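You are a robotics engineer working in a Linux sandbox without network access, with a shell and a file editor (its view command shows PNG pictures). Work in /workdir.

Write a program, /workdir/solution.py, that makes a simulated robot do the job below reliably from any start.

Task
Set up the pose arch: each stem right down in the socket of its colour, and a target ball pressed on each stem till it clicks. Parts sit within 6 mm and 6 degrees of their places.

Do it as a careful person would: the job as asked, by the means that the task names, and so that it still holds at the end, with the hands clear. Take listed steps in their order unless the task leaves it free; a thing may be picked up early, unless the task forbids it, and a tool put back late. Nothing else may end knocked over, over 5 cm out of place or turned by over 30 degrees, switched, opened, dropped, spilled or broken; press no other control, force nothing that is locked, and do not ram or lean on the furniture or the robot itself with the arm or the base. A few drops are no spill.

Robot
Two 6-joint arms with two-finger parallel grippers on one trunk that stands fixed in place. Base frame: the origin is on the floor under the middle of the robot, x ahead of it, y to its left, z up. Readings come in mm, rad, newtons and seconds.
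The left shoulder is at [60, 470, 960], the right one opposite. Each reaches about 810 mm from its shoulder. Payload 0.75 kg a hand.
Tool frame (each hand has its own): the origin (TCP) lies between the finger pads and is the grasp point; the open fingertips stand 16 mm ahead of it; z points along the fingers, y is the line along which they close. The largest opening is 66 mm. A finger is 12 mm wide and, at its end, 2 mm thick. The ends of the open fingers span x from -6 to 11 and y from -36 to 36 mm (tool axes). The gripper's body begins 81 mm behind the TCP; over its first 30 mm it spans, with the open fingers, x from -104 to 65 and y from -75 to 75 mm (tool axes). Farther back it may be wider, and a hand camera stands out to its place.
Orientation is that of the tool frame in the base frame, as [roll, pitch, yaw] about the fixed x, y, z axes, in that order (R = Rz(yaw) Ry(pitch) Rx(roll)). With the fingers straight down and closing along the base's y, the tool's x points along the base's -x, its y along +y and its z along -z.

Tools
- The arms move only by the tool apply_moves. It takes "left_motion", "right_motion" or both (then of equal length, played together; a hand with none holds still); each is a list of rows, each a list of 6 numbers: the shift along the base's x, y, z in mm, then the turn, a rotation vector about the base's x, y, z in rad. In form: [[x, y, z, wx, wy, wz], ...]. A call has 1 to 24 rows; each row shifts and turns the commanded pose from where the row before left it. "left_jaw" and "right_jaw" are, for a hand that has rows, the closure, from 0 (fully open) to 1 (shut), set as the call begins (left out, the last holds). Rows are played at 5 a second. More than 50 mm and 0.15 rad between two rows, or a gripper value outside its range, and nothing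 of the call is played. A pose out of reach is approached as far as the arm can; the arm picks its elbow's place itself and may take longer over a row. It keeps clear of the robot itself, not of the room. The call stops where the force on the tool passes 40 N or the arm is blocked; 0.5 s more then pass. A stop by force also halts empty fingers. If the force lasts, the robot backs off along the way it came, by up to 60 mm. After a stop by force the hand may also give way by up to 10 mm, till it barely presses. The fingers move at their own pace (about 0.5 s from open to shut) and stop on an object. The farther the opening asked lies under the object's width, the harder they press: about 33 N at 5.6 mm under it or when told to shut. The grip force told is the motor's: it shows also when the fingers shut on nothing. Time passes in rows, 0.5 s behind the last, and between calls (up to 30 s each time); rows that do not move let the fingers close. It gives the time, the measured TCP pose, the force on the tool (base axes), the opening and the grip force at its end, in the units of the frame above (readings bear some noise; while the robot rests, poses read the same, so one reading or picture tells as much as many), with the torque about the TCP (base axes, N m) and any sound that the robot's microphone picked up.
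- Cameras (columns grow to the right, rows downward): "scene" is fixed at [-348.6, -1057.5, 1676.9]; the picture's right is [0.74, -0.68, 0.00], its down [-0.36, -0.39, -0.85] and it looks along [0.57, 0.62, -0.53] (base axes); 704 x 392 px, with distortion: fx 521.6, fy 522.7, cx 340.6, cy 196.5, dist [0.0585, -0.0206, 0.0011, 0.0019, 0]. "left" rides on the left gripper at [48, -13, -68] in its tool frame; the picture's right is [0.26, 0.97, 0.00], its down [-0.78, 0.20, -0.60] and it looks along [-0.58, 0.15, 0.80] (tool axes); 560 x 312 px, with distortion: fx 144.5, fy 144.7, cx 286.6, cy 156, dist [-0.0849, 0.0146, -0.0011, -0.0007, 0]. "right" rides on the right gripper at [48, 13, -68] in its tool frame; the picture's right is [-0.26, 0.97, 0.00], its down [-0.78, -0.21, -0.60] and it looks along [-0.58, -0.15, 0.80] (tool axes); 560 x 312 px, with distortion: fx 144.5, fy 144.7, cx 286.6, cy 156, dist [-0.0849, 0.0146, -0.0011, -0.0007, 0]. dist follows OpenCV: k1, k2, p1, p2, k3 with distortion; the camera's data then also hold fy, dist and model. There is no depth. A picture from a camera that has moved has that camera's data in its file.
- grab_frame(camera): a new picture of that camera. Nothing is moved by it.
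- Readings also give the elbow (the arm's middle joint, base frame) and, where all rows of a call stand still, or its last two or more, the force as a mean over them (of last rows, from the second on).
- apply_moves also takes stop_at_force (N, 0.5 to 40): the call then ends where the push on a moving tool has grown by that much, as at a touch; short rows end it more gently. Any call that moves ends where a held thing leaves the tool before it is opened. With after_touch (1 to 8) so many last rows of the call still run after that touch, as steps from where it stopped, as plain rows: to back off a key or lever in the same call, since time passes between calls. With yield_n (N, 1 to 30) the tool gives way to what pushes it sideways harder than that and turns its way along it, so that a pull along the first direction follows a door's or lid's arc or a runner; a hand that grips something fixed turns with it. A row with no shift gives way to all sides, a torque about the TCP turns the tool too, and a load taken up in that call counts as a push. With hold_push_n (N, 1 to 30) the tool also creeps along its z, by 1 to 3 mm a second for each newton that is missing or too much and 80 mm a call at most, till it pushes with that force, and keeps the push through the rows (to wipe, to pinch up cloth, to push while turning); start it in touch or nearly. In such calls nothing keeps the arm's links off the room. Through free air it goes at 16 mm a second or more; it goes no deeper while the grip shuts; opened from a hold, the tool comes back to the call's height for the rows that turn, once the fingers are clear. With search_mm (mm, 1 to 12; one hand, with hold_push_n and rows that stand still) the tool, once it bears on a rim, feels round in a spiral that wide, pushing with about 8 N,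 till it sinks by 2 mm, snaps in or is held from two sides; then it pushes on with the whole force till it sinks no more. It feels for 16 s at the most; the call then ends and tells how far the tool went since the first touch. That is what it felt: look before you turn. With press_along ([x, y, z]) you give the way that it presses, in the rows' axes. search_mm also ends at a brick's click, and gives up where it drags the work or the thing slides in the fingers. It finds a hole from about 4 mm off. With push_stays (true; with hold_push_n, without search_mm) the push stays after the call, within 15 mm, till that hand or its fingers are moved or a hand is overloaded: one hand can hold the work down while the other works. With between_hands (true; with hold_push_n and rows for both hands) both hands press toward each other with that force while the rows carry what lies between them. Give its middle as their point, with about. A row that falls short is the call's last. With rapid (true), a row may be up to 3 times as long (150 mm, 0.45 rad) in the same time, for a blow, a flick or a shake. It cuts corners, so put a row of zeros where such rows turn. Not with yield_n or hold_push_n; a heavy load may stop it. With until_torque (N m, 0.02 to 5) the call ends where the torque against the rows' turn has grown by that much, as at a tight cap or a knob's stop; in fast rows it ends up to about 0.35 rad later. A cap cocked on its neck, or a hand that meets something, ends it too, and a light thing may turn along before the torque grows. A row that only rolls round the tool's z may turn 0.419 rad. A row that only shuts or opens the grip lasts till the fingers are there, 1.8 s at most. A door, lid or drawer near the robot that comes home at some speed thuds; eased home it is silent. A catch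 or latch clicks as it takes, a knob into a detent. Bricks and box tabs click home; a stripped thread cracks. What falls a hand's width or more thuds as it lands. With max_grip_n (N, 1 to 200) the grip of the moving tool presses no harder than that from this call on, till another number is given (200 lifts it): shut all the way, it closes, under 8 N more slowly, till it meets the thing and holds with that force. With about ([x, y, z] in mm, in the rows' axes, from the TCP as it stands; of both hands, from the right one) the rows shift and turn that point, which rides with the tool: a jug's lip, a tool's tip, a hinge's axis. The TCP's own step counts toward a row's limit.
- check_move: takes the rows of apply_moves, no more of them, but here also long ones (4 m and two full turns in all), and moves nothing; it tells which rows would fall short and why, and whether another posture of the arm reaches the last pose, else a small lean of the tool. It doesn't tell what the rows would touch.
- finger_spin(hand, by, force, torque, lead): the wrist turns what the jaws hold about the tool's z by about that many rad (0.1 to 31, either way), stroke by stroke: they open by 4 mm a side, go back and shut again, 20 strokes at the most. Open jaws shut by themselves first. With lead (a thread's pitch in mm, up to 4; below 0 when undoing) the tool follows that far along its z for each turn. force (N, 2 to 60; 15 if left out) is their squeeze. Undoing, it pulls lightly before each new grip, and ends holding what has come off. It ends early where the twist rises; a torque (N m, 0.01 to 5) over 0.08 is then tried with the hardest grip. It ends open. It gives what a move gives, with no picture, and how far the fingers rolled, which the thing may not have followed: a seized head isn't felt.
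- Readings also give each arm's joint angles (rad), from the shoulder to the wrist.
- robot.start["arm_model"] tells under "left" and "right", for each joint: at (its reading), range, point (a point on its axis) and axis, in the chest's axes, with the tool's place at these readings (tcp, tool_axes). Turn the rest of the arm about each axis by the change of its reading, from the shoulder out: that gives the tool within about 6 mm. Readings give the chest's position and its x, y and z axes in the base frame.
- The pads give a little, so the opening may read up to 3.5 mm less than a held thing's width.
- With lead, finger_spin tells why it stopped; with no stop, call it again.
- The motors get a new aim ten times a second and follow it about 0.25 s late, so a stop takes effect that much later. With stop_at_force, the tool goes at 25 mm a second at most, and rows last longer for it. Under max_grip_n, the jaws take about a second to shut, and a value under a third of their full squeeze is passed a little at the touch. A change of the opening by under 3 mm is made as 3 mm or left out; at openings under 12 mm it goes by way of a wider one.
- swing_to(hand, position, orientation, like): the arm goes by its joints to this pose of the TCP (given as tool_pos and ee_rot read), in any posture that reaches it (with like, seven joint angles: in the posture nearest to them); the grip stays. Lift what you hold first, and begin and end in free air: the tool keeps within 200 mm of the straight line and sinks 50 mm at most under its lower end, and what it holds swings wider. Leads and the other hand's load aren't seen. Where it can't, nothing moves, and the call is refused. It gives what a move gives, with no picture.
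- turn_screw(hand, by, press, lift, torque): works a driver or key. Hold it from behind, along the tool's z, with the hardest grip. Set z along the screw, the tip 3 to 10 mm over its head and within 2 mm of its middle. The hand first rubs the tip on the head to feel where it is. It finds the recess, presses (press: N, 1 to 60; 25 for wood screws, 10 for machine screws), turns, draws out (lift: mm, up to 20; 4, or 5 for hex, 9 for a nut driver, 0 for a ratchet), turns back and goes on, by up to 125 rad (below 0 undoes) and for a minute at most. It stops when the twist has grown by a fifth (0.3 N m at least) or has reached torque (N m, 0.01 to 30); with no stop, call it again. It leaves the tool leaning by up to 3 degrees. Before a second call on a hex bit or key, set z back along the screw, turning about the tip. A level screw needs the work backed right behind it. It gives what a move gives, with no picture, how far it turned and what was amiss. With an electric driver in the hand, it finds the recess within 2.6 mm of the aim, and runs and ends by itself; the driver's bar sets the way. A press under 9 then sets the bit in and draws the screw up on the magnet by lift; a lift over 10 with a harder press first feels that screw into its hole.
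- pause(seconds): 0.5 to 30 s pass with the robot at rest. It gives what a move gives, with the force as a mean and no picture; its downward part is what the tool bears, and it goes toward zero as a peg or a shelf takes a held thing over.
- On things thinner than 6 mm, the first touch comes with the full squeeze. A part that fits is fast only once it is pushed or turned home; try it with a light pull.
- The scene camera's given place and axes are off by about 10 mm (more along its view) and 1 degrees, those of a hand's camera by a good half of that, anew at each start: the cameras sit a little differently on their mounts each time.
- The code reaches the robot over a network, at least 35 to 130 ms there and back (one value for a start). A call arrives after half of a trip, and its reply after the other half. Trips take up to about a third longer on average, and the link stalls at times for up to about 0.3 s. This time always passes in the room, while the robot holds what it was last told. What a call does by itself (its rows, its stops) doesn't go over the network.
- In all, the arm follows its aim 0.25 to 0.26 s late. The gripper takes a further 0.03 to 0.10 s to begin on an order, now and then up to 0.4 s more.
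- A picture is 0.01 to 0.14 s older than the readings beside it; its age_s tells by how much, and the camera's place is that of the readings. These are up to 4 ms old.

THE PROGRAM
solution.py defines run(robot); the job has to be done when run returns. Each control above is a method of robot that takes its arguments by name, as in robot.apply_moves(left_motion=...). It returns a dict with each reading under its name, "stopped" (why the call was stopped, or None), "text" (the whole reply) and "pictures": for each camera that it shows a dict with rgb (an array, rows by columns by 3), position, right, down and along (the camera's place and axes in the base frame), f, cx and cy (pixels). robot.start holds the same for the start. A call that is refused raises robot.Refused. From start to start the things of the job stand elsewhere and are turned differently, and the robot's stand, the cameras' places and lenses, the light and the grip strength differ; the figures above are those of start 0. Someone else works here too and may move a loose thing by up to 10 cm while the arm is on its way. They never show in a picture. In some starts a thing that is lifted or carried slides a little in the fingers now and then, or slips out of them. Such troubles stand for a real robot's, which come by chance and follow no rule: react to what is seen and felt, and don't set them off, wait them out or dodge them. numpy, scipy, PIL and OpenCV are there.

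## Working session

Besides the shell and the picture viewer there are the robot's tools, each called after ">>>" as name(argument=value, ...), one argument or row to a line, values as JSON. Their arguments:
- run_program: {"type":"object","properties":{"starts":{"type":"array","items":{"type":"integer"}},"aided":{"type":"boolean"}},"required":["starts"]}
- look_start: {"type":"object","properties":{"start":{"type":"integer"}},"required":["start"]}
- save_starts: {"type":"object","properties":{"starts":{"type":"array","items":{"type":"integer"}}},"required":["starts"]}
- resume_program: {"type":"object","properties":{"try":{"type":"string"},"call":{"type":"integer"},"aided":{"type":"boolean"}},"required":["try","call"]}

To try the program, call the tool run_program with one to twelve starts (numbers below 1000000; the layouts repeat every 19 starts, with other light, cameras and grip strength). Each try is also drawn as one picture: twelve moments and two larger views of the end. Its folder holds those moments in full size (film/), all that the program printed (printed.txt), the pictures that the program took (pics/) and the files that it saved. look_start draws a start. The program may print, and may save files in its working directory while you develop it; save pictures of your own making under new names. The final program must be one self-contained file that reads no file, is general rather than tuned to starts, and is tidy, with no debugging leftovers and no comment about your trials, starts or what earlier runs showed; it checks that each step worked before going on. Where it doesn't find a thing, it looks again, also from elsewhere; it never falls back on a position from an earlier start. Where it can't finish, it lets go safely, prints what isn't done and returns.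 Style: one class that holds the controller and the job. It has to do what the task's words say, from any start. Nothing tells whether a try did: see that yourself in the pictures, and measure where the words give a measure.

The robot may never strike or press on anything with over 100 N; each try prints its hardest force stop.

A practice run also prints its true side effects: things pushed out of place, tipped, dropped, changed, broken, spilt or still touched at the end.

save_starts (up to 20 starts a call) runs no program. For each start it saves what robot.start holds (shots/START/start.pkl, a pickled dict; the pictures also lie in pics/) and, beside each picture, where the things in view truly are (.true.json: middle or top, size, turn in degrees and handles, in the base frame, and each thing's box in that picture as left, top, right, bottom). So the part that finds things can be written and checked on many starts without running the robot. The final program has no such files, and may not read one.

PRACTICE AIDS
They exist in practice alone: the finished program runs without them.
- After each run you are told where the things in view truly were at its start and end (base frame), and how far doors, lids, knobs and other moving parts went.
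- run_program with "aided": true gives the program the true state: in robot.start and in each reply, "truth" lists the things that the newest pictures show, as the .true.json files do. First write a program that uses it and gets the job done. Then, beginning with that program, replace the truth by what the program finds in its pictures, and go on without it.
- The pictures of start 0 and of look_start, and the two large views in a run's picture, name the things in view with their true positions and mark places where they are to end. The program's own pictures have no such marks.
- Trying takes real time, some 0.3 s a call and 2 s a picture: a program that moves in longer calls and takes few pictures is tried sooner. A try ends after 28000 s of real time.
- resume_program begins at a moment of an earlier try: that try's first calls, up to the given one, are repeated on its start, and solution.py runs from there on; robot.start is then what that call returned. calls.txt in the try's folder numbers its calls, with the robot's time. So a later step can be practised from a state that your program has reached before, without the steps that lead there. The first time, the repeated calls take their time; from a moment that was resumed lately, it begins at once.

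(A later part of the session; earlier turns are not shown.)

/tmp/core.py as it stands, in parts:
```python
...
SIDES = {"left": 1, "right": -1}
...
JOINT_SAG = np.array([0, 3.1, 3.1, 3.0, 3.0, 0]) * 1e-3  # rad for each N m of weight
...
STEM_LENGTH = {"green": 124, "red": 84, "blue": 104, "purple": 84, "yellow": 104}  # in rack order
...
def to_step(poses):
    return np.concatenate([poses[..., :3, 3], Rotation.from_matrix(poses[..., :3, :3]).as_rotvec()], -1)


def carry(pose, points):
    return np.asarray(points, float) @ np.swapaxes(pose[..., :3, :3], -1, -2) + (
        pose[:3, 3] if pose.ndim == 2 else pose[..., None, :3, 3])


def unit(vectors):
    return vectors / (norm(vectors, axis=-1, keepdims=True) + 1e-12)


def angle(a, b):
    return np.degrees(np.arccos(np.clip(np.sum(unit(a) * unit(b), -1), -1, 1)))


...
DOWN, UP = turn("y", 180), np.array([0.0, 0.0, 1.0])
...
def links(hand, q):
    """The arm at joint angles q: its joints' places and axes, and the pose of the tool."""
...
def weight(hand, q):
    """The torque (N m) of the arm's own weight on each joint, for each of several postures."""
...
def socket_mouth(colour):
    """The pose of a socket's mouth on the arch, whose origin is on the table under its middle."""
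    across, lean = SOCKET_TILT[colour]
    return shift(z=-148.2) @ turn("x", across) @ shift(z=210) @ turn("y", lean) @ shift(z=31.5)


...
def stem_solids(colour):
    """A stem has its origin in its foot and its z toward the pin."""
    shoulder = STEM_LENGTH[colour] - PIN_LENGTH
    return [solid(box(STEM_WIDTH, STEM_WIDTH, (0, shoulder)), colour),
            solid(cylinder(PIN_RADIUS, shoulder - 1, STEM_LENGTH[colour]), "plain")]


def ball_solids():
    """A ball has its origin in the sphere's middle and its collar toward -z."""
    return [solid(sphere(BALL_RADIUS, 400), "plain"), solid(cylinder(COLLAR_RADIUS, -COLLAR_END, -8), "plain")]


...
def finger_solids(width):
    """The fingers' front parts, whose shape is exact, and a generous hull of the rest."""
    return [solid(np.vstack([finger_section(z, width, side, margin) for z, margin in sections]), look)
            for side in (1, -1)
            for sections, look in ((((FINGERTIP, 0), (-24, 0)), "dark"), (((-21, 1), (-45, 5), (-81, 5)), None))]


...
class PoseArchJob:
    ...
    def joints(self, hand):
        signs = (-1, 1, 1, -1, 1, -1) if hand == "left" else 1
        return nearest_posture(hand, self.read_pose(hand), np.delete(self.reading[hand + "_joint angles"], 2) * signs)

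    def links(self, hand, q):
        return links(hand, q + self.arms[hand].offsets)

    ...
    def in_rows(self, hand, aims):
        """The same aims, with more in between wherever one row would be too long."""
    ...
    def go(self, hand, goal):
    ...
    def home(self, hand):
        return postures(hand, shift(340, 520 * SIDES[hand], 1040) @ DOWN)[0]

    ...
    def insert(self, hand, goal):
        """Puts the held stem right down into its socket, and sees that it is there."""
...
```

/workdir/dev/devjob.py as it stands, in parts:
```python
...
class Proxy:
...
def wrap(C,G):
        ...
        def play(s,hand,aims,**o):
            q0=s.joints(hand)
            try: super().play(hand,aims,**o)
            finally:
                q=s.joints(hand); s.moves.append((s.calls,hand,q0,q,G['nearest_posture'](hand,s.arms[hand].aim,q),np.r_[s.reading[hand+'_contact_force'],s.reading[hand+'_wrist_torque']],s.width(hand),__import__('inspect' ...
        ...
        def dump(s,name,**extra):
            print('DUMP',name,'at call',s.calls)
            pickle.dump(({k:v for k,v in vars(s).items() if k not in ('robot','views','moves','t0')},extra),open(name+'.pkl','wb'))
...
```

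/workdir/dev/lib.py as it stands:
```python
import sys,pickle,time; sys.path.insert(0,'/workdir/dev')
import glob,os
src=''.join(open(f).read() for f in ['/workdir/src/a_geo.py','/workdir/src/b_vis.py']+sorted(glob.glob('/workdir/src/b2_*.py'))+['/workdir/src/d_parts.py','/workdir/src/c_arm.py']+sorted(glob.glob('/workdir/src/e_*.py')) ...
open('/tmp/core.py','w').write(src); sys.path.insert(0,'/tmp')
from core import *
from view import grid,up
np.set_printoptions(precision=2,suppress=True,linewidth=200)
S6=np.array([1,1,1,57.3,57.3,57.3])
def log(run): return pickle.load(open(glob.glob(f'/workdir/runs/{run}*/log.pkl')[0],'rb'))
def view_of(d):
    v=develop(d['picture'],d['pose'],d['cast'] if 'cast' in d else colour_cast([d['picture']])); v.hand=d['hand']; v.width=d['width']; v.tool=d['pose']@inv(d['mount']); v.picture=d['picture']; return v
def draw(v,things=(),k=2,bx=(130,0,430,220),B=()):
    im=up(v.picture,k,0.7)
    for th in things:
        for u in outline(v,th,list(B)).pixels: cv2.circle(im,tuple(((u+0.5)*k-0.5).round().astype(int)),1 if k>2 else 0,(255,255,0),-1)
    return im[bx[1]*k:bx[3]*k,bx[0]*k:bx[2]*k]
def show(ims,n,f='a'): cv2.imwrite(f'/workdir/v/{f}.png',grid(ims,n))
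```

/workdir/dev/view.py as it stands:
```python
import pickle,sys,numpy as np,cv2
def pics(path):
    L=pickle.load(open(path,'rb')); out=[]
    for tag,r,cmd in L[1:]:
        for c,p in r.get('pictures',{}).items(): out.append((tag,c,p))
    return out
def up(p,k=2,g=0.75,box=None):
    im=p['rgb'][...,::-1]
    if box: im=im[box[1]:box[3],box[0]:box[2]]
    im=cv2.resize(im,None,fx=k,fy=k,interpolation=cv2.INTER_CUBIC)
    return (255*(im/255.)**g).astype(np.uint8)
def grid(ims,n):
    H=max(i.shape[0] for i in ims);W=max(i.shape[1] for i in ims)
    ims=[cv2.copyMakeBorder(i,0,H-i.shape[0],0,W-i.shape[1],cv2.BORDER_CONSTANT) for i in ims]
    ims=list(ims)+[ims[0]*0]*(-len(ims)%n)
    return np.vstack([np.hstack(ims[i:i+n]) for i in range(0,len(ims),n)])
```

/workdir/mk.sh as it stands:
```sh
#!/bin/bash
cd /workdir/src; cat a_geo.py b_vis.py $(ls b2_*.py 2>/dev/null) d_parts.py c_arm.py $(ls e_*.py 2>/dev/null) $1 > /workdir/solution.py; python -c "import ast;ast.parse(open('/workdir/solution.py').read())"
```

View /workdir/runs/019_start5/film.png

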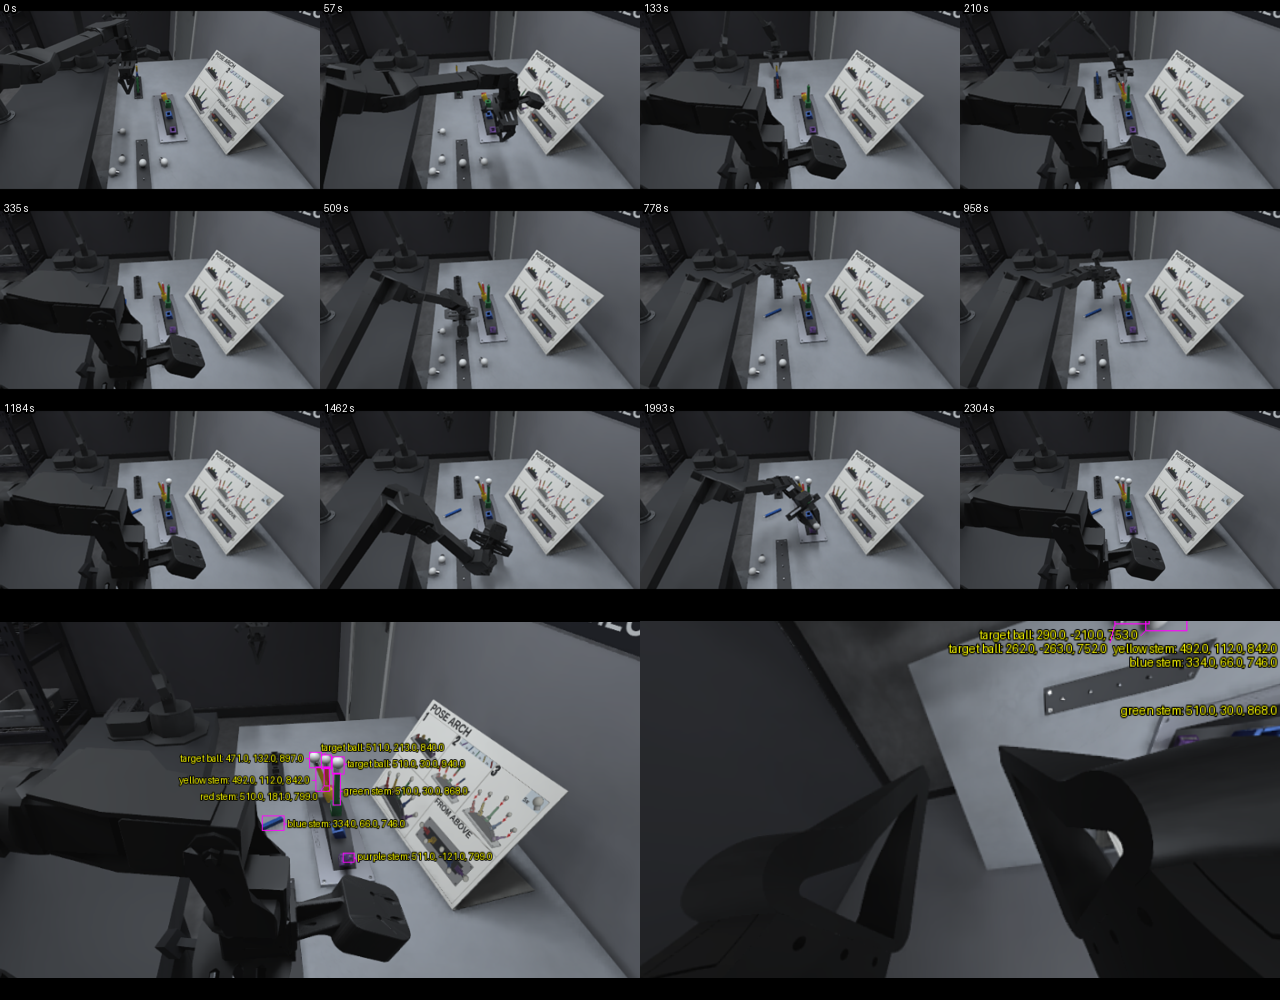

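```bash
cd /workdir; cat > /tmp/q2.py <<'E'
import sys; sys.path.insert(0,'/workdir/dev')
from lib import *
for run in sys.argv[1:]:
  V,M=log(run)
  print(run)
  for i,d in enumerate(V):
    if d['by'][0]=='press' and V[i+1]['by'][0]!='press' if i+1<len(V) else False:
        tool=d['pose']@inv(d['mount']); ball=tool@d['grip']
        st=[(n,p) for n,s,p in V[i+1]['things'] if 'stem' in n and p is not None]
        n,p=min(st,key=lambda t:norm(carry(t[1],[0,0,STEM_LENGTH[t[0].split()[0]]])-carry(ball,[0,0,-24])))
        L=STEM_LENGTH[n.split()[0]]
        tb=min([t for t in d['truth'] if t['name']=='target ball'],key=lambda t:norm(np.array(t['centre'])-ball[:3,3]))
        ts=[t for t in d['truth'] if t['name']==n]
        if not ts: continue
        ts=ts[0]
        ax=socket_mouth(n.split()[0])[:3,2]
        rel_t=np.array(tb['centre'])-(np.array(ts['centre'])+ax*L/2)
        rel_e=carry(ball,[0,0,-5])-carry(p,[0,0,L])
        e=rel_e-rel_t
        cam=d['pose'][:3,3]-carry(p,[0,0,L]); s=unit(cam-ax*(cam@ax)); a=np.cross(ax,s)
        print(d['call'],d['hand'],n[:6],'err(toward cam,across,axial)',np.array([e@s,e@a,e@ax]),'tilt est %.1f true %d'%(angle(ball[:3,2],UP),tb['tilt']),'stemtilt est %.1f true %d'%(angle(p[:3,2],UP),ts['tilt']),'grip',to_step(d['grip'])[:3],'slant %.0f'%angle(-d['grip'][:3,2],UP))
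E
python /tmp/q2.py 019_start5 019_start0 019_start13
```

```text
019_start5
470 right green  err(toward cam,across,axial) [ 0.92 -0.27  0.5 ] tilt est 0.2 true 1 stemtilt est 1.0 true 0 grip [2.43 0.1  6.89] slant 75
501 right yellow err(toward cam,across,axial) [-1.34  2.74  0.2 ] tilt est 27.0 true 26 stemtilt est 26.9 true 27 grip [ 2.12 -0.14  6.28] slant 57
619 right yellow err(toward cam,across,axial) [ 1.08  1.48 -0.3 ] tilt est 26.6 true 26 stemtilt est 26.9 true 27 grip [1.86 0.38 6.47] slant 62
764 left yellow err(toward cam,across,axial) [-1.58 -1.54  0.06] tilt est 27.3 true 27 stemtilt est 27.3 true 27 grip [1.46 0.26 9.53] slant 54
870 left yellow err(toward cam,across,axial) [-2.01 -1.47 -0.29] tilt est 27.1 true 27 stemtilt est 27.0 true 27 grip [2.06 0.24 8.87] slant 58
995 left yellow err(toward cam,across,axial) [-0.3  -2.12 -0.07] tilt est 26.6 true 26 stemtilt est 27.0 true 27 grip [2.08 0.01 6.03] slant 62
1032 right purple err(toward cam,across,axial) [-1.84 -0.39  0.67] tilt est 36.2 true 31 stemtilt est 36.8 true 37 grip [3.62 0.06 6.1 ] slant 52
1139 right purple err(toward cam,across,axial) [-0.64  0.59  0.52] tilt est 36.6 true 42 stemtilt est 36.1 true 37 grip [ 1.44 -0.06  9.46] slant 61
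1233 right purple err(toward cam,across,axial) [ 1.49 -0.2   0.21] tilt est 35.7 true 37 stemtilt est 35.1 true 37 grip [2.78 0.21 7.28] slant 75
1342 right purple err(toward cam,across,axial) [ 1.47 -0.1   0.31] tilt est 35.9 true 38 stemtilt est 35.1 true 37 grip [2.5  0.19 6.83] slant 75
1451 right purple err(toward cam,across,axial) [1.5  0.45 0.62] tilt est 35.6 true 38 stemtilt est 35.1 true 37 grip [2.87 0.02 7.02] slant 75
1559 left red st err(toward cam,across,axial) [0.91 0.13 1.55] tilt est 35.2 true 32 stemtilt est 35.5 true 37 grip [ 3.44  0.08 10.27] slant 62
019_start0
323 right green  err(toward cam,across,axial) [ 6.01 -1.74  1.3 ] tilt est 0.4 true 1 stemtilt est 1.0 true 0 grip [1.98 0.14 6.82] slant 88
467 right green  err(toward cam,across,axial) [0.38 0.94 1.29] tilt est 0.6 true 5 stemtilt est 1.1 true 0 grip [ 2.99 -0.11 10.23] slant 75
547 right blue s err(toward cam,across,axial) [ 1.18 -1.96  1.42] tilt est 25.6 true 27 stemtilt est 26.4 true 27 grip [1.53 0.03 6.03] slant 75
583 right yellow err(toward cam,across,axial) [-1.17  1.36  0.35] tilt est 27.0 true 28 stemtilt est 27.0 true 26 grip [ 2.38 -0.34  8.72] slant 80
614 right purple err(toward cam,across,axial) [ 1.68 -0.99  0.29] tilt est 36.7 true 37 stemtilt est 36.8 true 37 grip [1.55 0.19 6.29] slant 75
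746 right purple err(toward cam,across,axial) [ 2.31 -0.67  1.29] tilt est 35.7 true 36 stemtilt est 36.6 true 37 grip [ 2.65 -0.03  5.95] slant 75
019_start13
286 right green  err(toward cam,across,axial) [-0.07 -0.06 -0.37] tilt est 0.9 true 3 stemtilt est 0.9 true 0 grip [ 3.02 -0.18 11.34] slant 83
317 right blue s err(toward cam,across,axial) [ 1.23  1.29 -0.36] tilt est 26.6 true 24 stemtilt est 26.3 true 27 grip [3.1  0.31 7.29] slant 62
345 right yellow err(toward cam,across,axial) [ 0.27  2.19 -0.36] tilt est 26.7 true 28 stemtilt est 27.0 true 27 grip [ 3.87 -0.03  6.36] slant 83
379 right purple err(toward cam,across,axial) [-0.28 -1.49  0.53] tilt est 37.4 true 38 stemtilt est 37.9 true 37 grip [4.09 0.09 7.27] slant 75
490 right purple err(toward cam,across,axial) [ 0.79 -0.95 -0.37] tilt est 37.6 true 39 stemtilt est 37.6 true 37 grip [3.06 0.16 6.02] slant 75
```

```bash
cd /workdir; python - <<'E'
import re
s=open('/tmp/q2.py').read()
s=s.replace("ax=socket_mouth(n.split()[0])[:3,2]\n","ax=socket_mouth(n.split()[0])[:3,2]; tl=np.radians({'g':0,'y':26.7,'b':26.7,'r':37.1,'p':37.1}[n[0]]); ax=np.r_[unit(ax[:2])*np.sin(tl),np.cos(tl)]\n")
open('/tmp/q2.py','w').write(s)
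E
python /tmp/q2.py 019_start5 019_start0 019_start13; python - <<'E'
import sys; sys.path.insert(0,'/workdir/dev')
from lib import *
V,M=log('019_start5')
ims=[]
for i,d in enumerate(V):
    if d['by'][0]=='press' and V[i+1]['by'][0]!='press' and d['call'] in (501,619,764,995,1032,1233):
        v=view_of(d); tool=v.tool
        things=[Record(solids=ball_solids(),pose=tool@d['grip'])]+[Record(solids=stem_solids(n.split()[0]),pose=p) for n,s,p in V[i+1]['things'] if 'stem' in n and s=='seated']
        ims.append(draw(v,things,5,(235,50,335,170),[Record(solids=finger_solids(d['width']),pose=tool)]+things[:1]))
show(ims,3)
E
```

```text
019_start5
470 right green  err(toward cam,across,axial) [ 0.92 -0.27  0.5 ] tilt est 0.2 true 1 stemtilt est 1.0 true 0 grip [2.43 0.1  6.89] slant 75
501 right yellow err(toward cam,across,axial) [-1.11  1.45  0.14] tilt est 27.0 true 26 stemtilt est 26.9 true 27 grip [ 2.12 -0.14  6.28] slant 57
619 right yellow err(toward cam,across,axial) [ 1.22  0.14 -0.32] tilt est 26.6 true 26 stemtilt est 26.9 true 27 grip [1.86 0.38 6.47] slant 62
764 left yellow err(toward cam,across,axial) [-1.3  -0.27  0.03] tilt est 27.3 true 27 stemtilt est 27.3 true 27 grip [1.46 0.26 9.53] slant 54
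870 left yellow err(toward cam,across,axial) [-1.78 -0.18 -0.32] tilt est 27.1 true 27 stemtilt est 27.0 true 27 grip [2.06 0.24 8.87] slant 58
995 left yellow err(toward cam,across,axial) [-0.07 -0.82 -0.11] tilt est 26.6 true 26 stemtilt est 27.0 true 27 grip [2.08 0.01 6.03] slant 62
1032 right purple err(toward cam,across,axial) [-1.22  0.09  0.64] tilt est 36.2 true 31 stemtilt est 36.8 true 37 grip [3.62 0.06 6.1 ] slant 52
1139 right purple err(toward cam,across,axial) [-1.39  0.87  0.54] tilt est 36.6 true 42 stemtilt est 36.1 true 37 grip [ 1.44 -0.06  9.46] slant 61
1233 right purple err(toward cam,across,axial) [0.77 0.14 0.19] tilt est 35.7 true 37 stemtilt est 35.1 true 37 grip [2.78 0.21 7.28] slant 75
1342 right purple err(toward cam,across,axial) [0.74 0.23 0.29] tilt est 35.9 true 38 stemtilt est 35.1 true 37 grip [2.5  0.19 6.83] slant 75
1451 right purple err(toward cam,across,axial) [0.79 0.79 0.6 ] tilt est 35.6 true 38 stemtilt est 35.1 true 37 grip [2.87 0.02 7.02] slant 75
1559 left red st err(toward cam,across,axial) [ 1.62 -0.2   1.57] tilt est 35.2 true 32 stemtilt est 35.5 true 37 grip [ 3.44  0.08 10.27] slant 62
019_start0
323 right green  err(toward cam,across,axial) [ 6.01 -1.74  1.3 ] tilt est 0.4 true 1 stemtilt est 1.0 true 0 grip [1.98 0.14 6.82] slant 88
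467 right green  err(toward cam,across,axial) [0.38 0.94 1.29] tilt est 0.6 true 5 stemtilt est 1.1 true 0 grip [ 2.99 -0.11 10.23] slant 75
547 right blue s err(toward cam,across,axial) [ 1.13 -0.67  1.39] tilt est 25.6 true 27 stemtilt est 26.4 true 27 grip [1.53 0.03 6.03] slant 75
583 right yellow err(toward cam,across,axial) [-0.84  0.1   0.33] tilt est 27.0 true 28 stemtilt est 27.0 true 26 grip [ 2.38 -0.34  8.72] slant 80
614 right purple err(toward cam,across,axial) [ 1.65 -0.18  0.28] tilt est 36.7 true 37 stemtilt est 36.8 true 37 grip [1.55 0.19 6.29] slant 75
746 right purple err(toward cam,across,axial) [2.06 0.08 1.27] tilt est 35.7 true 36 stemtilt est 36.6 true 37 grip [ 2.65 -0.03  5.95] slant 75
019_start13
286 right green  err(toward cam,across,axial) [-0.07 -0.06 -0.37] tilt est 0.9 true 3 stemtilt est 0.9 true 0 grip [ 3.02 -0.18 11.34] slant 83
317 right blue s err(toward cam,across,axial) [ 2.05  0.22 -0.35] tilt est 26.6 true 24 stemtilt est 26.3 true 27 grip [3.1  0.31 7.29] slant 62
345 right yellow err(toward cam,across,axial) [ 0.48  0.87 -0.39] tilt est 26.7 true 28 stemtilt est 27.0 true 27 grip [ 3.87 -0.03  6.36] slant 83
379 right purple err(toward cam,across,axial) [-0.2  -0.7   0.51] tilt est 37.4 true 38 stemtilt est 37.9 true 37 grip [4.09 0.09 7.27] slant 75
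490 right purple err(toward cam,across,axial) [ 0.9  -0.14 -0.38] tilt est 37.6 true 39 stemtilt est 37.6 true 37 grip [3.06 0.16 6.02] slant 75Traceback (most recent call last):
  File "<stdin>", line 6, in <module>
IndexError: list index out of range
```

View /workdir/v/a.png

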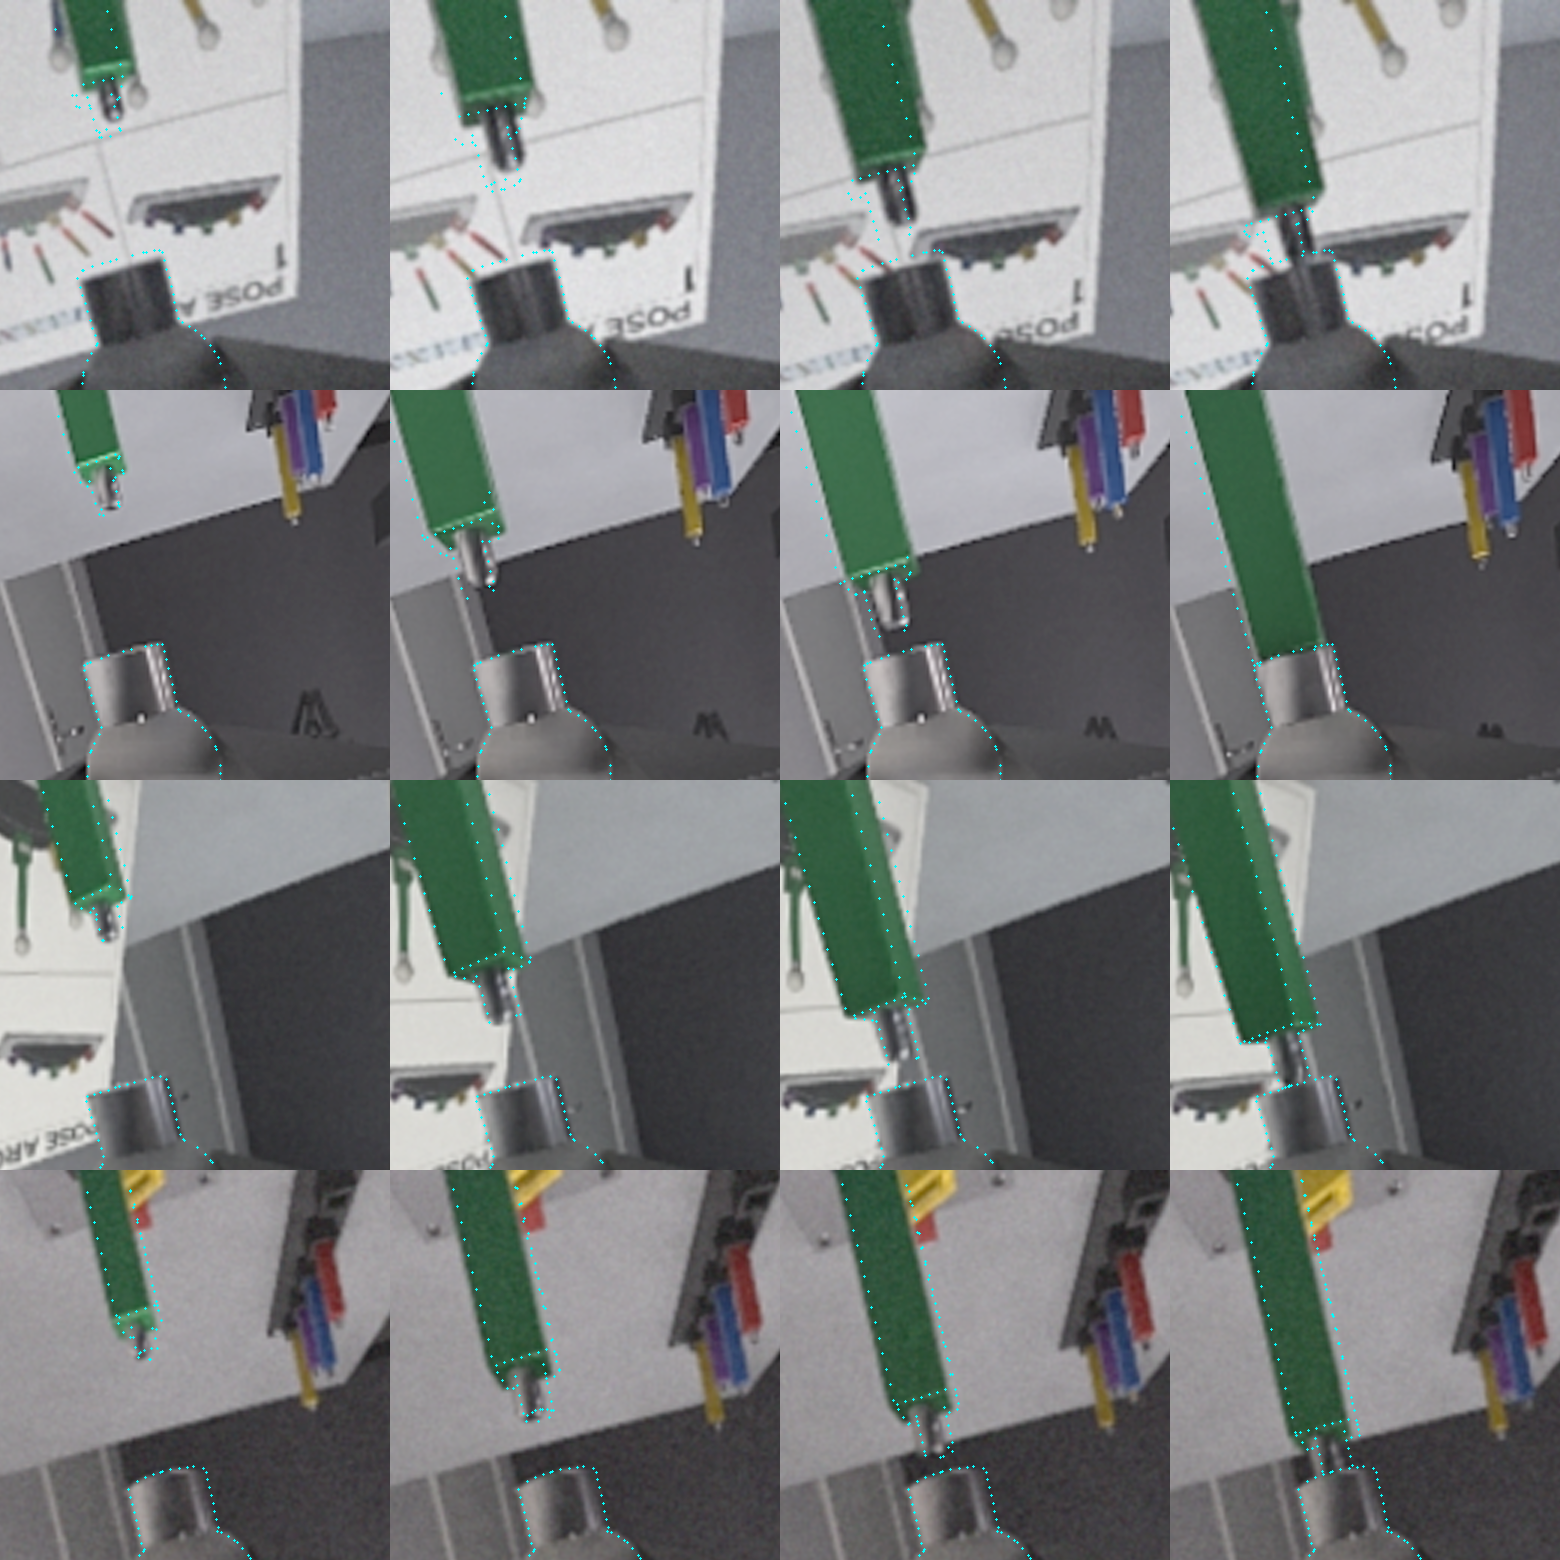

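```bash
cd /workdir; cat > /tmp/q3.py <<'E'
import sys; sys.path.insert(0,'/workdir/dev')
from lib import *
V,M=log('019_start5')
for m in M:
    c,h,q0,q,qc,f,w,by=m
    if 1233<=c<=1262:
        load=weight(h,q[None])[0]
        print(c,h,by[:6],'dq',((q-q0)*1000).round(1),'lag',((qc-q+JOINT_SAG*load)*1000).round(1),'F',f[:3])
E
python /tmp/q3.py; sed -n '/take ball right.* 1217/,/^lay/p' runs/019_start5/printed.txt | cut -c1-120
```

```text
1234 right move dq [  5.   15.  -18.5  -6.7  10.6  -0.6] lag [  7.5  19.5 -12.5  -9.   11.5   5.2] F [-6.1 -8.6  1.4]
1235 right move dq [-0.2 -0.2 -0.7 -1.5  2.3  0.3] lag [ -3.4 -10.5  -5.4  -7.8  10.3   4.9] F [ 3.4  4.7 -5. ]
1236 right move dq [-0.7 -7.8 10.1 -0.2  1.   6.2] lag [-2.8 -2.8 -9.2 -4.7  9.8 -1.3] F [ 1.9  3.5 -3.3]
1237 right move dq [ 0.1  0.4 -2.5  0.5 -3.9 -0.1] lag [  2.5  26.8 -19.4  -5.2  13.8  -7.1] F [-3.7 -6.2  1.1]
1238 right move dq [ 0.1  0.4 -0.5  0.   0.1  0. ] lag [  2.4  26.3 -21.1  -5.2  13.7  -7.1] F [-6.2 -4.4  1.4]
1239 right move dq [ 0.   0.2  0.1 -0.  -0.1  0.2] lag [  2.4  26.2 -21.1  -5.2  13.8  -7.3] F [-4.9 -4.9  2.3]
1240 right move dq [ 0.1  0.3 -0.5  0.1  0.3 -0.1] lag [  2.3  25.9 -20.6  -5.2  13.6  -7.2] F [-4.6 -4.7  1.6]
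1241 right push dq [  8.1  23.8 -29.9  -8.5  19.4   3.7] lag [ 17.5  30.1 -13.6   8.8  -4.8  -0.3] F [-10.  -13.4   8.9]
1242 right move dq [ -5.6  -4.   -3.2  11.5  -2.6 -18.8] lag [ -3.2 -17.4  11.7  -2.9   3.8   1.6] F [ 3.8  5.  -4.7]
1243 right move dq [-3.7 -7.6  7.9  0.2 -4.3  3.8] lag [ -2.  -17.9  16.6 -11.4  -0.8  15.9] F [ 8.5 10.7 -3.1]
1244 right move dq [ 0.2 -8.6 15.  -6.5 -6.3  7.5] lag [  8.7 -12.5   7.4  -4.9   4.1  10. ] F [ 8.8 10.  -2.9]
1245 right move dq [ 1.5  2.1 16.5  2.2 -4.9  5. ] lag [ 7.2 20.2 -8.  -1.4 10.6 -1.2] F [-4.8 -6.2  0.9]
1246 right move dq [ -0.9   6.2 -21.    2.3   8.9  -7.2] lag [-2.3 14.3 -5.9 -6.2  3.4 -0.2] F [-8.5 -7.3  1.4]
1247 right push dq [  5.1   9.6 -12.8  -3.8   4.2   5.2] lag [ 20.9  29.6 -13.3   3.2  -3.1  11.7] F [ -8.4 -12.1   7.4]
1248 right move dq [ -5.7 -22.1  14.9   2.2  -9.4  -7.9] lag [-0.8 -4.6 -3.5 -0.3 11.4 -2.8] F [ 8.4 11.1 -4.3]
1249 right move dq [-0.2  1.9  6.3  0.5 -3.4 11.9] lag [ 8.8 21.8 -0.2 -4.9 10.6  3. ] F [1.3 1.4 2.8]
1250 right move dq [-0.1  5.5 -0.6 -0.5  7.3 -6.4] lag [ 8.9 16.3 -5.4 -4.4  3.9 -2.7] F [-7.  -9.2  1. ]
1251 right move dq [ 0.4 -1.3 -1.1  3.1 -3.8 -3.3] lag [ 8.5 -8.6  1.5 -7.5  6.6  5.9] F [ 8.4  9.4 -3.9]
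1252 right push dq [  9.7  15.8 -21.7  -8.9  11.4   4.6] lag [ 16.8  29.4 -11.1   4.1  -3.3  11.3] F [ -9.7 -13.3   8.2]
1253 right move dq [ -2.8 -11.5   7.4   8.8  -3.6  -6.6] lag [-4.  -8.7 -2.9 -1.3 11.5 -6.1] F [ 8.1 10.5 -4. ]
1254 right move dq [ -5.8  -4.9  18.6  -3.4 -14.4  12.2] lag [-3.3 -7.8 -3.5 -6.9 13.3  1.1] F [ 9.1 10.7 -4.2]
1255 right move dq [-0.1 -1.   1.4 -2.7  0.3 -1.6] lag [ -3.4  18.8 -15.6  -1.3  13.4  -8.9] F [-5.7 -6.2  0.9]
1256 right move dq [-0.2  1.7 -3.4  1.   3.   0.6] lag [ -3.2  17.1 -12.3   0.5  10.4  -9.5] F [-4.3 -3.8  0.8]
1257 right move dq [-0.2 -1.3  1.5  0.6  3.2 -0.9] lag [ 2.5  5.9 -8.8 -0.1  8.  -8.6] F [-1.6 -2.5 -1.2]
1258 right push dq [  9.9  14.8 -20.9  -1.1  13.1   2.1] lag [ 15.9  31.5 -15.8   6.5  -4.   -1. ] F [-11.6 -14.6   9. ]
1259 right move dq [ -3.8 -16.2  11.6   7.8  -7.1 -11.8] lag [-3.7 -5.5 -3.1 -3.9 11.8 -2.4] F [ 6.9 10.  -4. ]
1260 right move dq [-6.6  1.   4.1 -4.  -4.9  5.1] lag [-2.8 18.9  1.1 -8.4  8.1  6.1] F [-0.5  1.1  2.5]
1261 right move dq [ 0.1  2.2  1.7 -5.2  0.5  1.2] lag [ 8.3 16.7  0.4 -3.5  7.1 -0.2] F [-0.5 -1.1  2.5]
1262 right move dq [ 1.1 -1.   2.7  0.3 -1.6 -1. ] lag [ 7.3  5.9 -2.3  1.5  8.7  0.8] F [ 4.8  4.  -1.3]
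take ball right [   3.      0.      6.5    -0.   -105.01   -0.  ] [1.   0.83 1.29 0.01 1.04 1.49] 1217
  change [-0.37 -0.66 -0.12 -0.08 -0.17  0.31]
  width 25.8 26.0
  grip 0.69 [ 0.1   0.21  0.25 -0.02 -0.03  0.12] | 0.67 [ -2.64  -0.31   3.67   1.11 -11.79  -4.14] 
  grip 0.76 [-0.02  0.01  0.04 -0.06 -0.03  0.25] | 0.70 [ -0.54  -0.13   0.55   0.7  -11.43  -2.52] 
  stem [6. 9.] [ 7. 10.] [ 2.32  0.13 -1.15  0.22 -0.1   0.75]
  stem [13. 24.] [20. 30.] [ 2.23  0.42 -0.71 -0.2   0.58  2.46]
  stem [18. 32.] [31. 51.] [ 2.43 -0.46 -1.02 -0.44  0.96  1.37]
  stem [44. 43.] [61. 65.] [ 2.46 -0.76 -1.09 -0.88  0.44  2.74]
  grip 0.74 [-0.07 -0.01  0.08  0.    0.06  0.05] | 0.88 [-0.43 -0.02  0.71 -0.01  4.45 -0.09] 
   push 2 [-2.43  1.62  9.25] 14.9
   push 2 [-1.44  1.57  9.28] 12.9
   push 2 [-3.63  2.25  9.24] 14.3
   push 2 [-3.86  0.64  9.2 ] 15.7
   push 2 [-4.4   2.16  9.19] 12.9
   push 2 [-2.66  1.65  9.18] 13.4
   push 2 [-3.18  1.98  9.35] 13.3
   push 2 [-3.31  2.03  9.28] 11.7
   push 2 [-2.29  0.69  9.12] 13.5
   push 2 [-3.02  1.14  9.08] 13.6
   push 2 [-3.64  1.73  9.13] 14.3
   push 2 [-3.19  1.6   9.3 ] 11.9
   push 2 [-4.45  1.3   9.28] 14.7
   push 2 [-5.54  0.82  9.32] 12.7
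lay ball right 0.5 [-175.  -70.    0.    0.    0.    0.] 0.3 0.3 1309
```

```bash
cd /workdir; cat > /tmp/q4.py <<'E'
import sys; sys.path.insert(0,'/workdir/dev')
from lib import *
for run in ('019_start5','019_start0','019_start13'):
  V,M=log(run)
  for hand in SIDES:
    R=[m for m in M if m[1]==hand and m[7] in('move','push')]
    q=np.array([m[3] for m in R]); e=np.array([m[4]-m[3] for m in R]); F=np.array([m[5] for m in R])
    a=links(hand,q); J=np.concatenate([np.cross(a.axes,a.tool[:,None,:3,3]-a.points)/1000,a.axes],2)
    tau=-(J@F[:,:,None])[:,:,0]; w=weight(hand,q)
    ok=np.abs(e).max(1)<0.15
    print(run,hand,ok.sum())
    for j in range(6):
        X=np.c_[e,w[:,j],np.ones(len(e))][ok]
        c=np.linalg.lstsq(X,tau[ok,j],rcond=None)[0]; r=tau[ok,j]-X@c
        X2=X[:,[j,6,7]]; c2=np.linalg.lstsq(X2,tau[ok,j],rcond=None)[0]; r2=tau[ok,j]-X2@c2
        print('  ',j+1,c.round(1),'res %.3f diag-only %.3f sd %.3f'%(r.std(),r2.std(),tau[ok,j].std()))
E
python /tmp/q4.py
```

```text
019_start5 left 424
   1 [ 54.3  33.1 -39.5 -11.1 -28.4  -0.9   0.   -0. ] res 0.860 diag-only 1.108 sd 1.133
   2 [-39.2 121.1  70.4   7.3 -42.3 -11.9   0.4  -0.6] res 0.809 diag-only 1.135 sd 2.063
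   3 [-16.4  -5.4 117.   -2.   26.  -42.4   0.4  -0.1] res 0.966 diag-only 1.017 sd 1.427
   4 [ 2.5 -5.5 12.5 51.6 13.  16.1  0.6  0.1] res 0.336 diag-only 0.388 sd 0.433
   5 [ -9.3 -65.4  77.6   2.4  86.7 -27.1   0.4  -0.3] res 0.697 diag-only 1.559 sd 1.666
   6 [-0.5 -0.1 -1.4  1.9 -1.4  6.9  0.4  0. ] res 0.060 diag-only 0.063 sd 0.074
019_start5 right 798
   1 [ 60.2  33.5 -36.9   1.1 -36.7  -6.4   0.    0.2] res 0.798 diag-only 1.105 sd 1.342
   2 [ -2.2 130.9  80.4  13.9 -15.5   2.4   0.4   0. ] res 0.979 diag-only 1.227 sd 2.239
   3 [-23.    4.  138.   39.7  87.9  -7.9   1.2  -1.9] res 1.115 diag-only 1.287 sd 1.718
   4 [ 0.4  0.7 11.3 30.   1.8 20.9  0.5  0.1] res 0.263 diag-only 0.320 sd 0.342
   5 [-14.8 -57.6  77.4   3.5  96.3 -12.6   1.1  -0.2] res 0.722 diag-only 1.564 sd 1.721
   6 [-0.9 -0.2 -1.9  5.7 -0.4  9.3  0.6 -0. ] res 0.058 diag-only 0.069 sd 0.081
019_start0 left 176
   1 [ 53.6  24.4 -34.4 -72.4 -22.9 -23.8   0.    0.1] res 0.740 diag-only 0.935 sd 1.189
   2 [-35.3 162.8  53.8 -17.6 -14.7  -1.7   0.4   0.3] res 0.733 diag-only 1.005 sd 2.532
   3 [-15.7  24.6  62.3  -7.3  18.7 -28.8   0.2   0.1] res 0.812 diag-only 0.915 sd 0.989
   4 [-3.5 -6.2 11.7 49.4  6.8 26.3  0.4 -0.1] res 0.287 diag-only 0.369 sd 0.407
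   5 [-25.  -63.8  18.   -3.4 101.3 -29.8   0.7  -1.1] res 0.694 diag-only 1.169 sd 1.353
   6 [ 1.1  0.5 -0.4  3.2 -0.7  8.3  0.1  0. ] res 0.057 diag-only 0.060 sd 0.074
019_start0 right 423
   1 [ 65.8  37.9 -45.4 -24.8 -23.4   6.    0.    0.3] res 0.770 diag-only 1.079 sd 1.347
   2 [ 25.  165.4  42.7  22.3  30.   21.2   0.6  -1.1] res 0.894 diag-only 1.053 sd 2.757
   3 [-4.9 36.8 94.9 45.1 47.1 -3.7  0.2  0.8] res 0.855 diag-only 1.118 sd 1.353
   4 [-10.6   2.   23.4  40.4   3.6  22.2   0.3   0.2] res 0.276 diag-only 0.411 sd 0.501
   5 [ 14.  -19.5  41.  -30.2  87.5 -15.1   0.7  -0.1] res 1.136 diag-only 1.270 sd 1.399
   6 [ 2.1 -0.4 -0.4  3.3  1.   6.8  0.1 -0. ] res 0.051 diag-only 0.057 sd 0.063
019_start13 left 97
   1 [ 64.2  -9.   -0.9 -34.7 -12.4 -43.2   0.   -0.1] res 0.782 diag-only 0.820 sd 1.365
   2 [-32.8 143.1  57.5  -3.2 -15.8  -3.    0.6  -0.9] res 0.855 diag-only 1.128 sd 2.508
   3 [-44.1  18.6 114.5 -13.9  43.6 -21.8   0.7  -0.7] res 0.975 diag-only 1.143 sd 1.413
   4 [-8.7 -1.8  0.3 43.1  2.9 30.8  0.4 -0.1] res 0.298 diag-only 0.347 sd 0.496
   5 [-15.1 -60.9  40.6 -15.9  61.9 -32.7   0.3  -0.6] res 0.563 diag-only 1.145 sd 1.267
   6 [2.  0.9 0.5 4.6 2.2 8.7 0.3 0. ] res 0.049 diag-only 0.058 sd 0.064
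019_start13 right 199
   1 [ 73.5  13.  -20.1  -3.8  -6.   -3.5   0.   -0. ] res 0.654 diag-only 0.712 sd 1.330
   2 [ 21.1 184.4  71.2  -9.2  -2.3 -19.4   0.7  -1.4] res 0.987 diag-only 1.154 sd 3.063
   3 [ -4.5  44.9 135.1  28.5  26.3  -4.5   0.6   0.3] res 0.845 diag-only 1.086 sd 1.425
   4 [-8.3 -3.6 10.8 37.9  2.9 27.6  0.4  0. ] res 0.246 diag-only 0.341 sd 0.426
   5 [ 16.9  -1.4  26.2   6.3  87.7 -19.8   0.4  -0.1] res 1.097 diag-only 1.132 sd 1.309
   6 [ 1.4 -0.1 -0.2  1.9 -1.7  5.8 -0.1 -0. ] res 0.051 diag-only 0.053 sd 0.059
```

```bash
cd /workdir; cat > src/z_t8.py <<'E'

import sys,pickle,time; sys.path.insert(0,'/workdir/dev')
from devjob import wrap
S6=np.array([1,1,1,57.3,57.3,57.3])
def run(robot):
    J=wrap(PoseArchJob,globals())(robot)
    hand='right'; out=[]
    J.go('left',J.home('left')); J.go(hand,J.home(hand))
    q0=np.array([0.5,0.5,1.5,0.6,0.9,-1.0])
    J.go(hand,q0)
    def cmd(q,tag,n=1):
        J.play(hand,J.in_rows(hand,np.repeat(links(hand,q[None]).tool,n,0)))
        r=J.reading; out.append((tag,q.copy(),J.joints(hand),np.r_[r[hand+'_contact_force'],r[hand+'_wrist_torque']],r['time'],np.array(r[hand+'_joint angles'])))
    for j in range(6):
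        st=0.004 if j in(1,2) else 0.003
        cmd(q0,-1,3)
        for k in [*range(1,11),*range(9,-11,-1),*range(-9,1)]:
            cmd(q0+st*k*np.eye(6)[j],j)
    for j in range(6):
        for k in (8,-8,8,-8,0):
            cmd(q0+0.004*k*np.eye(6)[j],10+j); cmd(q0+0.004*k*np.eye(6)[j],10+j,4)
    pickle.dump(out,open('id.pkl','wb'))
E
./mk.sh z_t8.py
```

```text
(no output)
```

>>> run_program(
  starts=[5],
  aided=true,
)

```text
start 5: the program ran to its end; ended at 279 s after 311 calls; force stops 0; side effects: none; picture: runs/020_start5/film.png
truly, at the start (base frame, mm): red stem middle [370.0, 275.0, 788.0], turned -90.0 degrees; yellow stem middle [370.0, 410.0, 798.0], turned -90.0 degrees; green stem middle [370.0, 230.0, 808.0], turned -90.0 degrees; blue stem middle [370.0, 320.0, 798.0], turned -90.0 degrees; purple stem middle [370.0, 365.0, 788.0], turned -90.0 degrees; target ball middle [284.0, -63.0, 753.0], turned 162.0 degrees; target ball middle [450.0, -240.0, 753.0], turned 123.0 degrees; target ball middle [370.0, -250.0, 765.0], turned 90.0 degrees; target ball middle [290.0, -210.0, 753.0], turned 88.0 degrees; target ball middle [262.0, -263.0, 752.0], turned 94.0 degrees
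truly, at the end (base frame, mm): red stem middle [370.0, 275.0, 788.0], turned -90.0 degrees; yellow stem middle [370.0, 410.0, 798.0], turned -90.0 degrees; green stem middle [370.0, 230.0, 808.0], turned -90.0 degrees; blue stem middle [370.0, 320.0, 798.0], turned -90.0 degrees; purple stem middle [370.0, 365.0, 788.0], turned -90.0 degrees; target ball middle [284.0, -63.0, 753.0], turned 162.0 degrees; target ball middle [450.0, -240.0, 753.0], turned 123.0 degrees; target ball middle [370.0, -250.0, 765.0], turned 90.0 degrees; target ball middle [290.0, -210.0, 753.0], turned 88.0 degrees; target ball middle [262.0, -263.0, 752.0], turned 94.0 degrees; leaflet middle [764.0, -8.0, 873.0], turned -80.0 degrees
```

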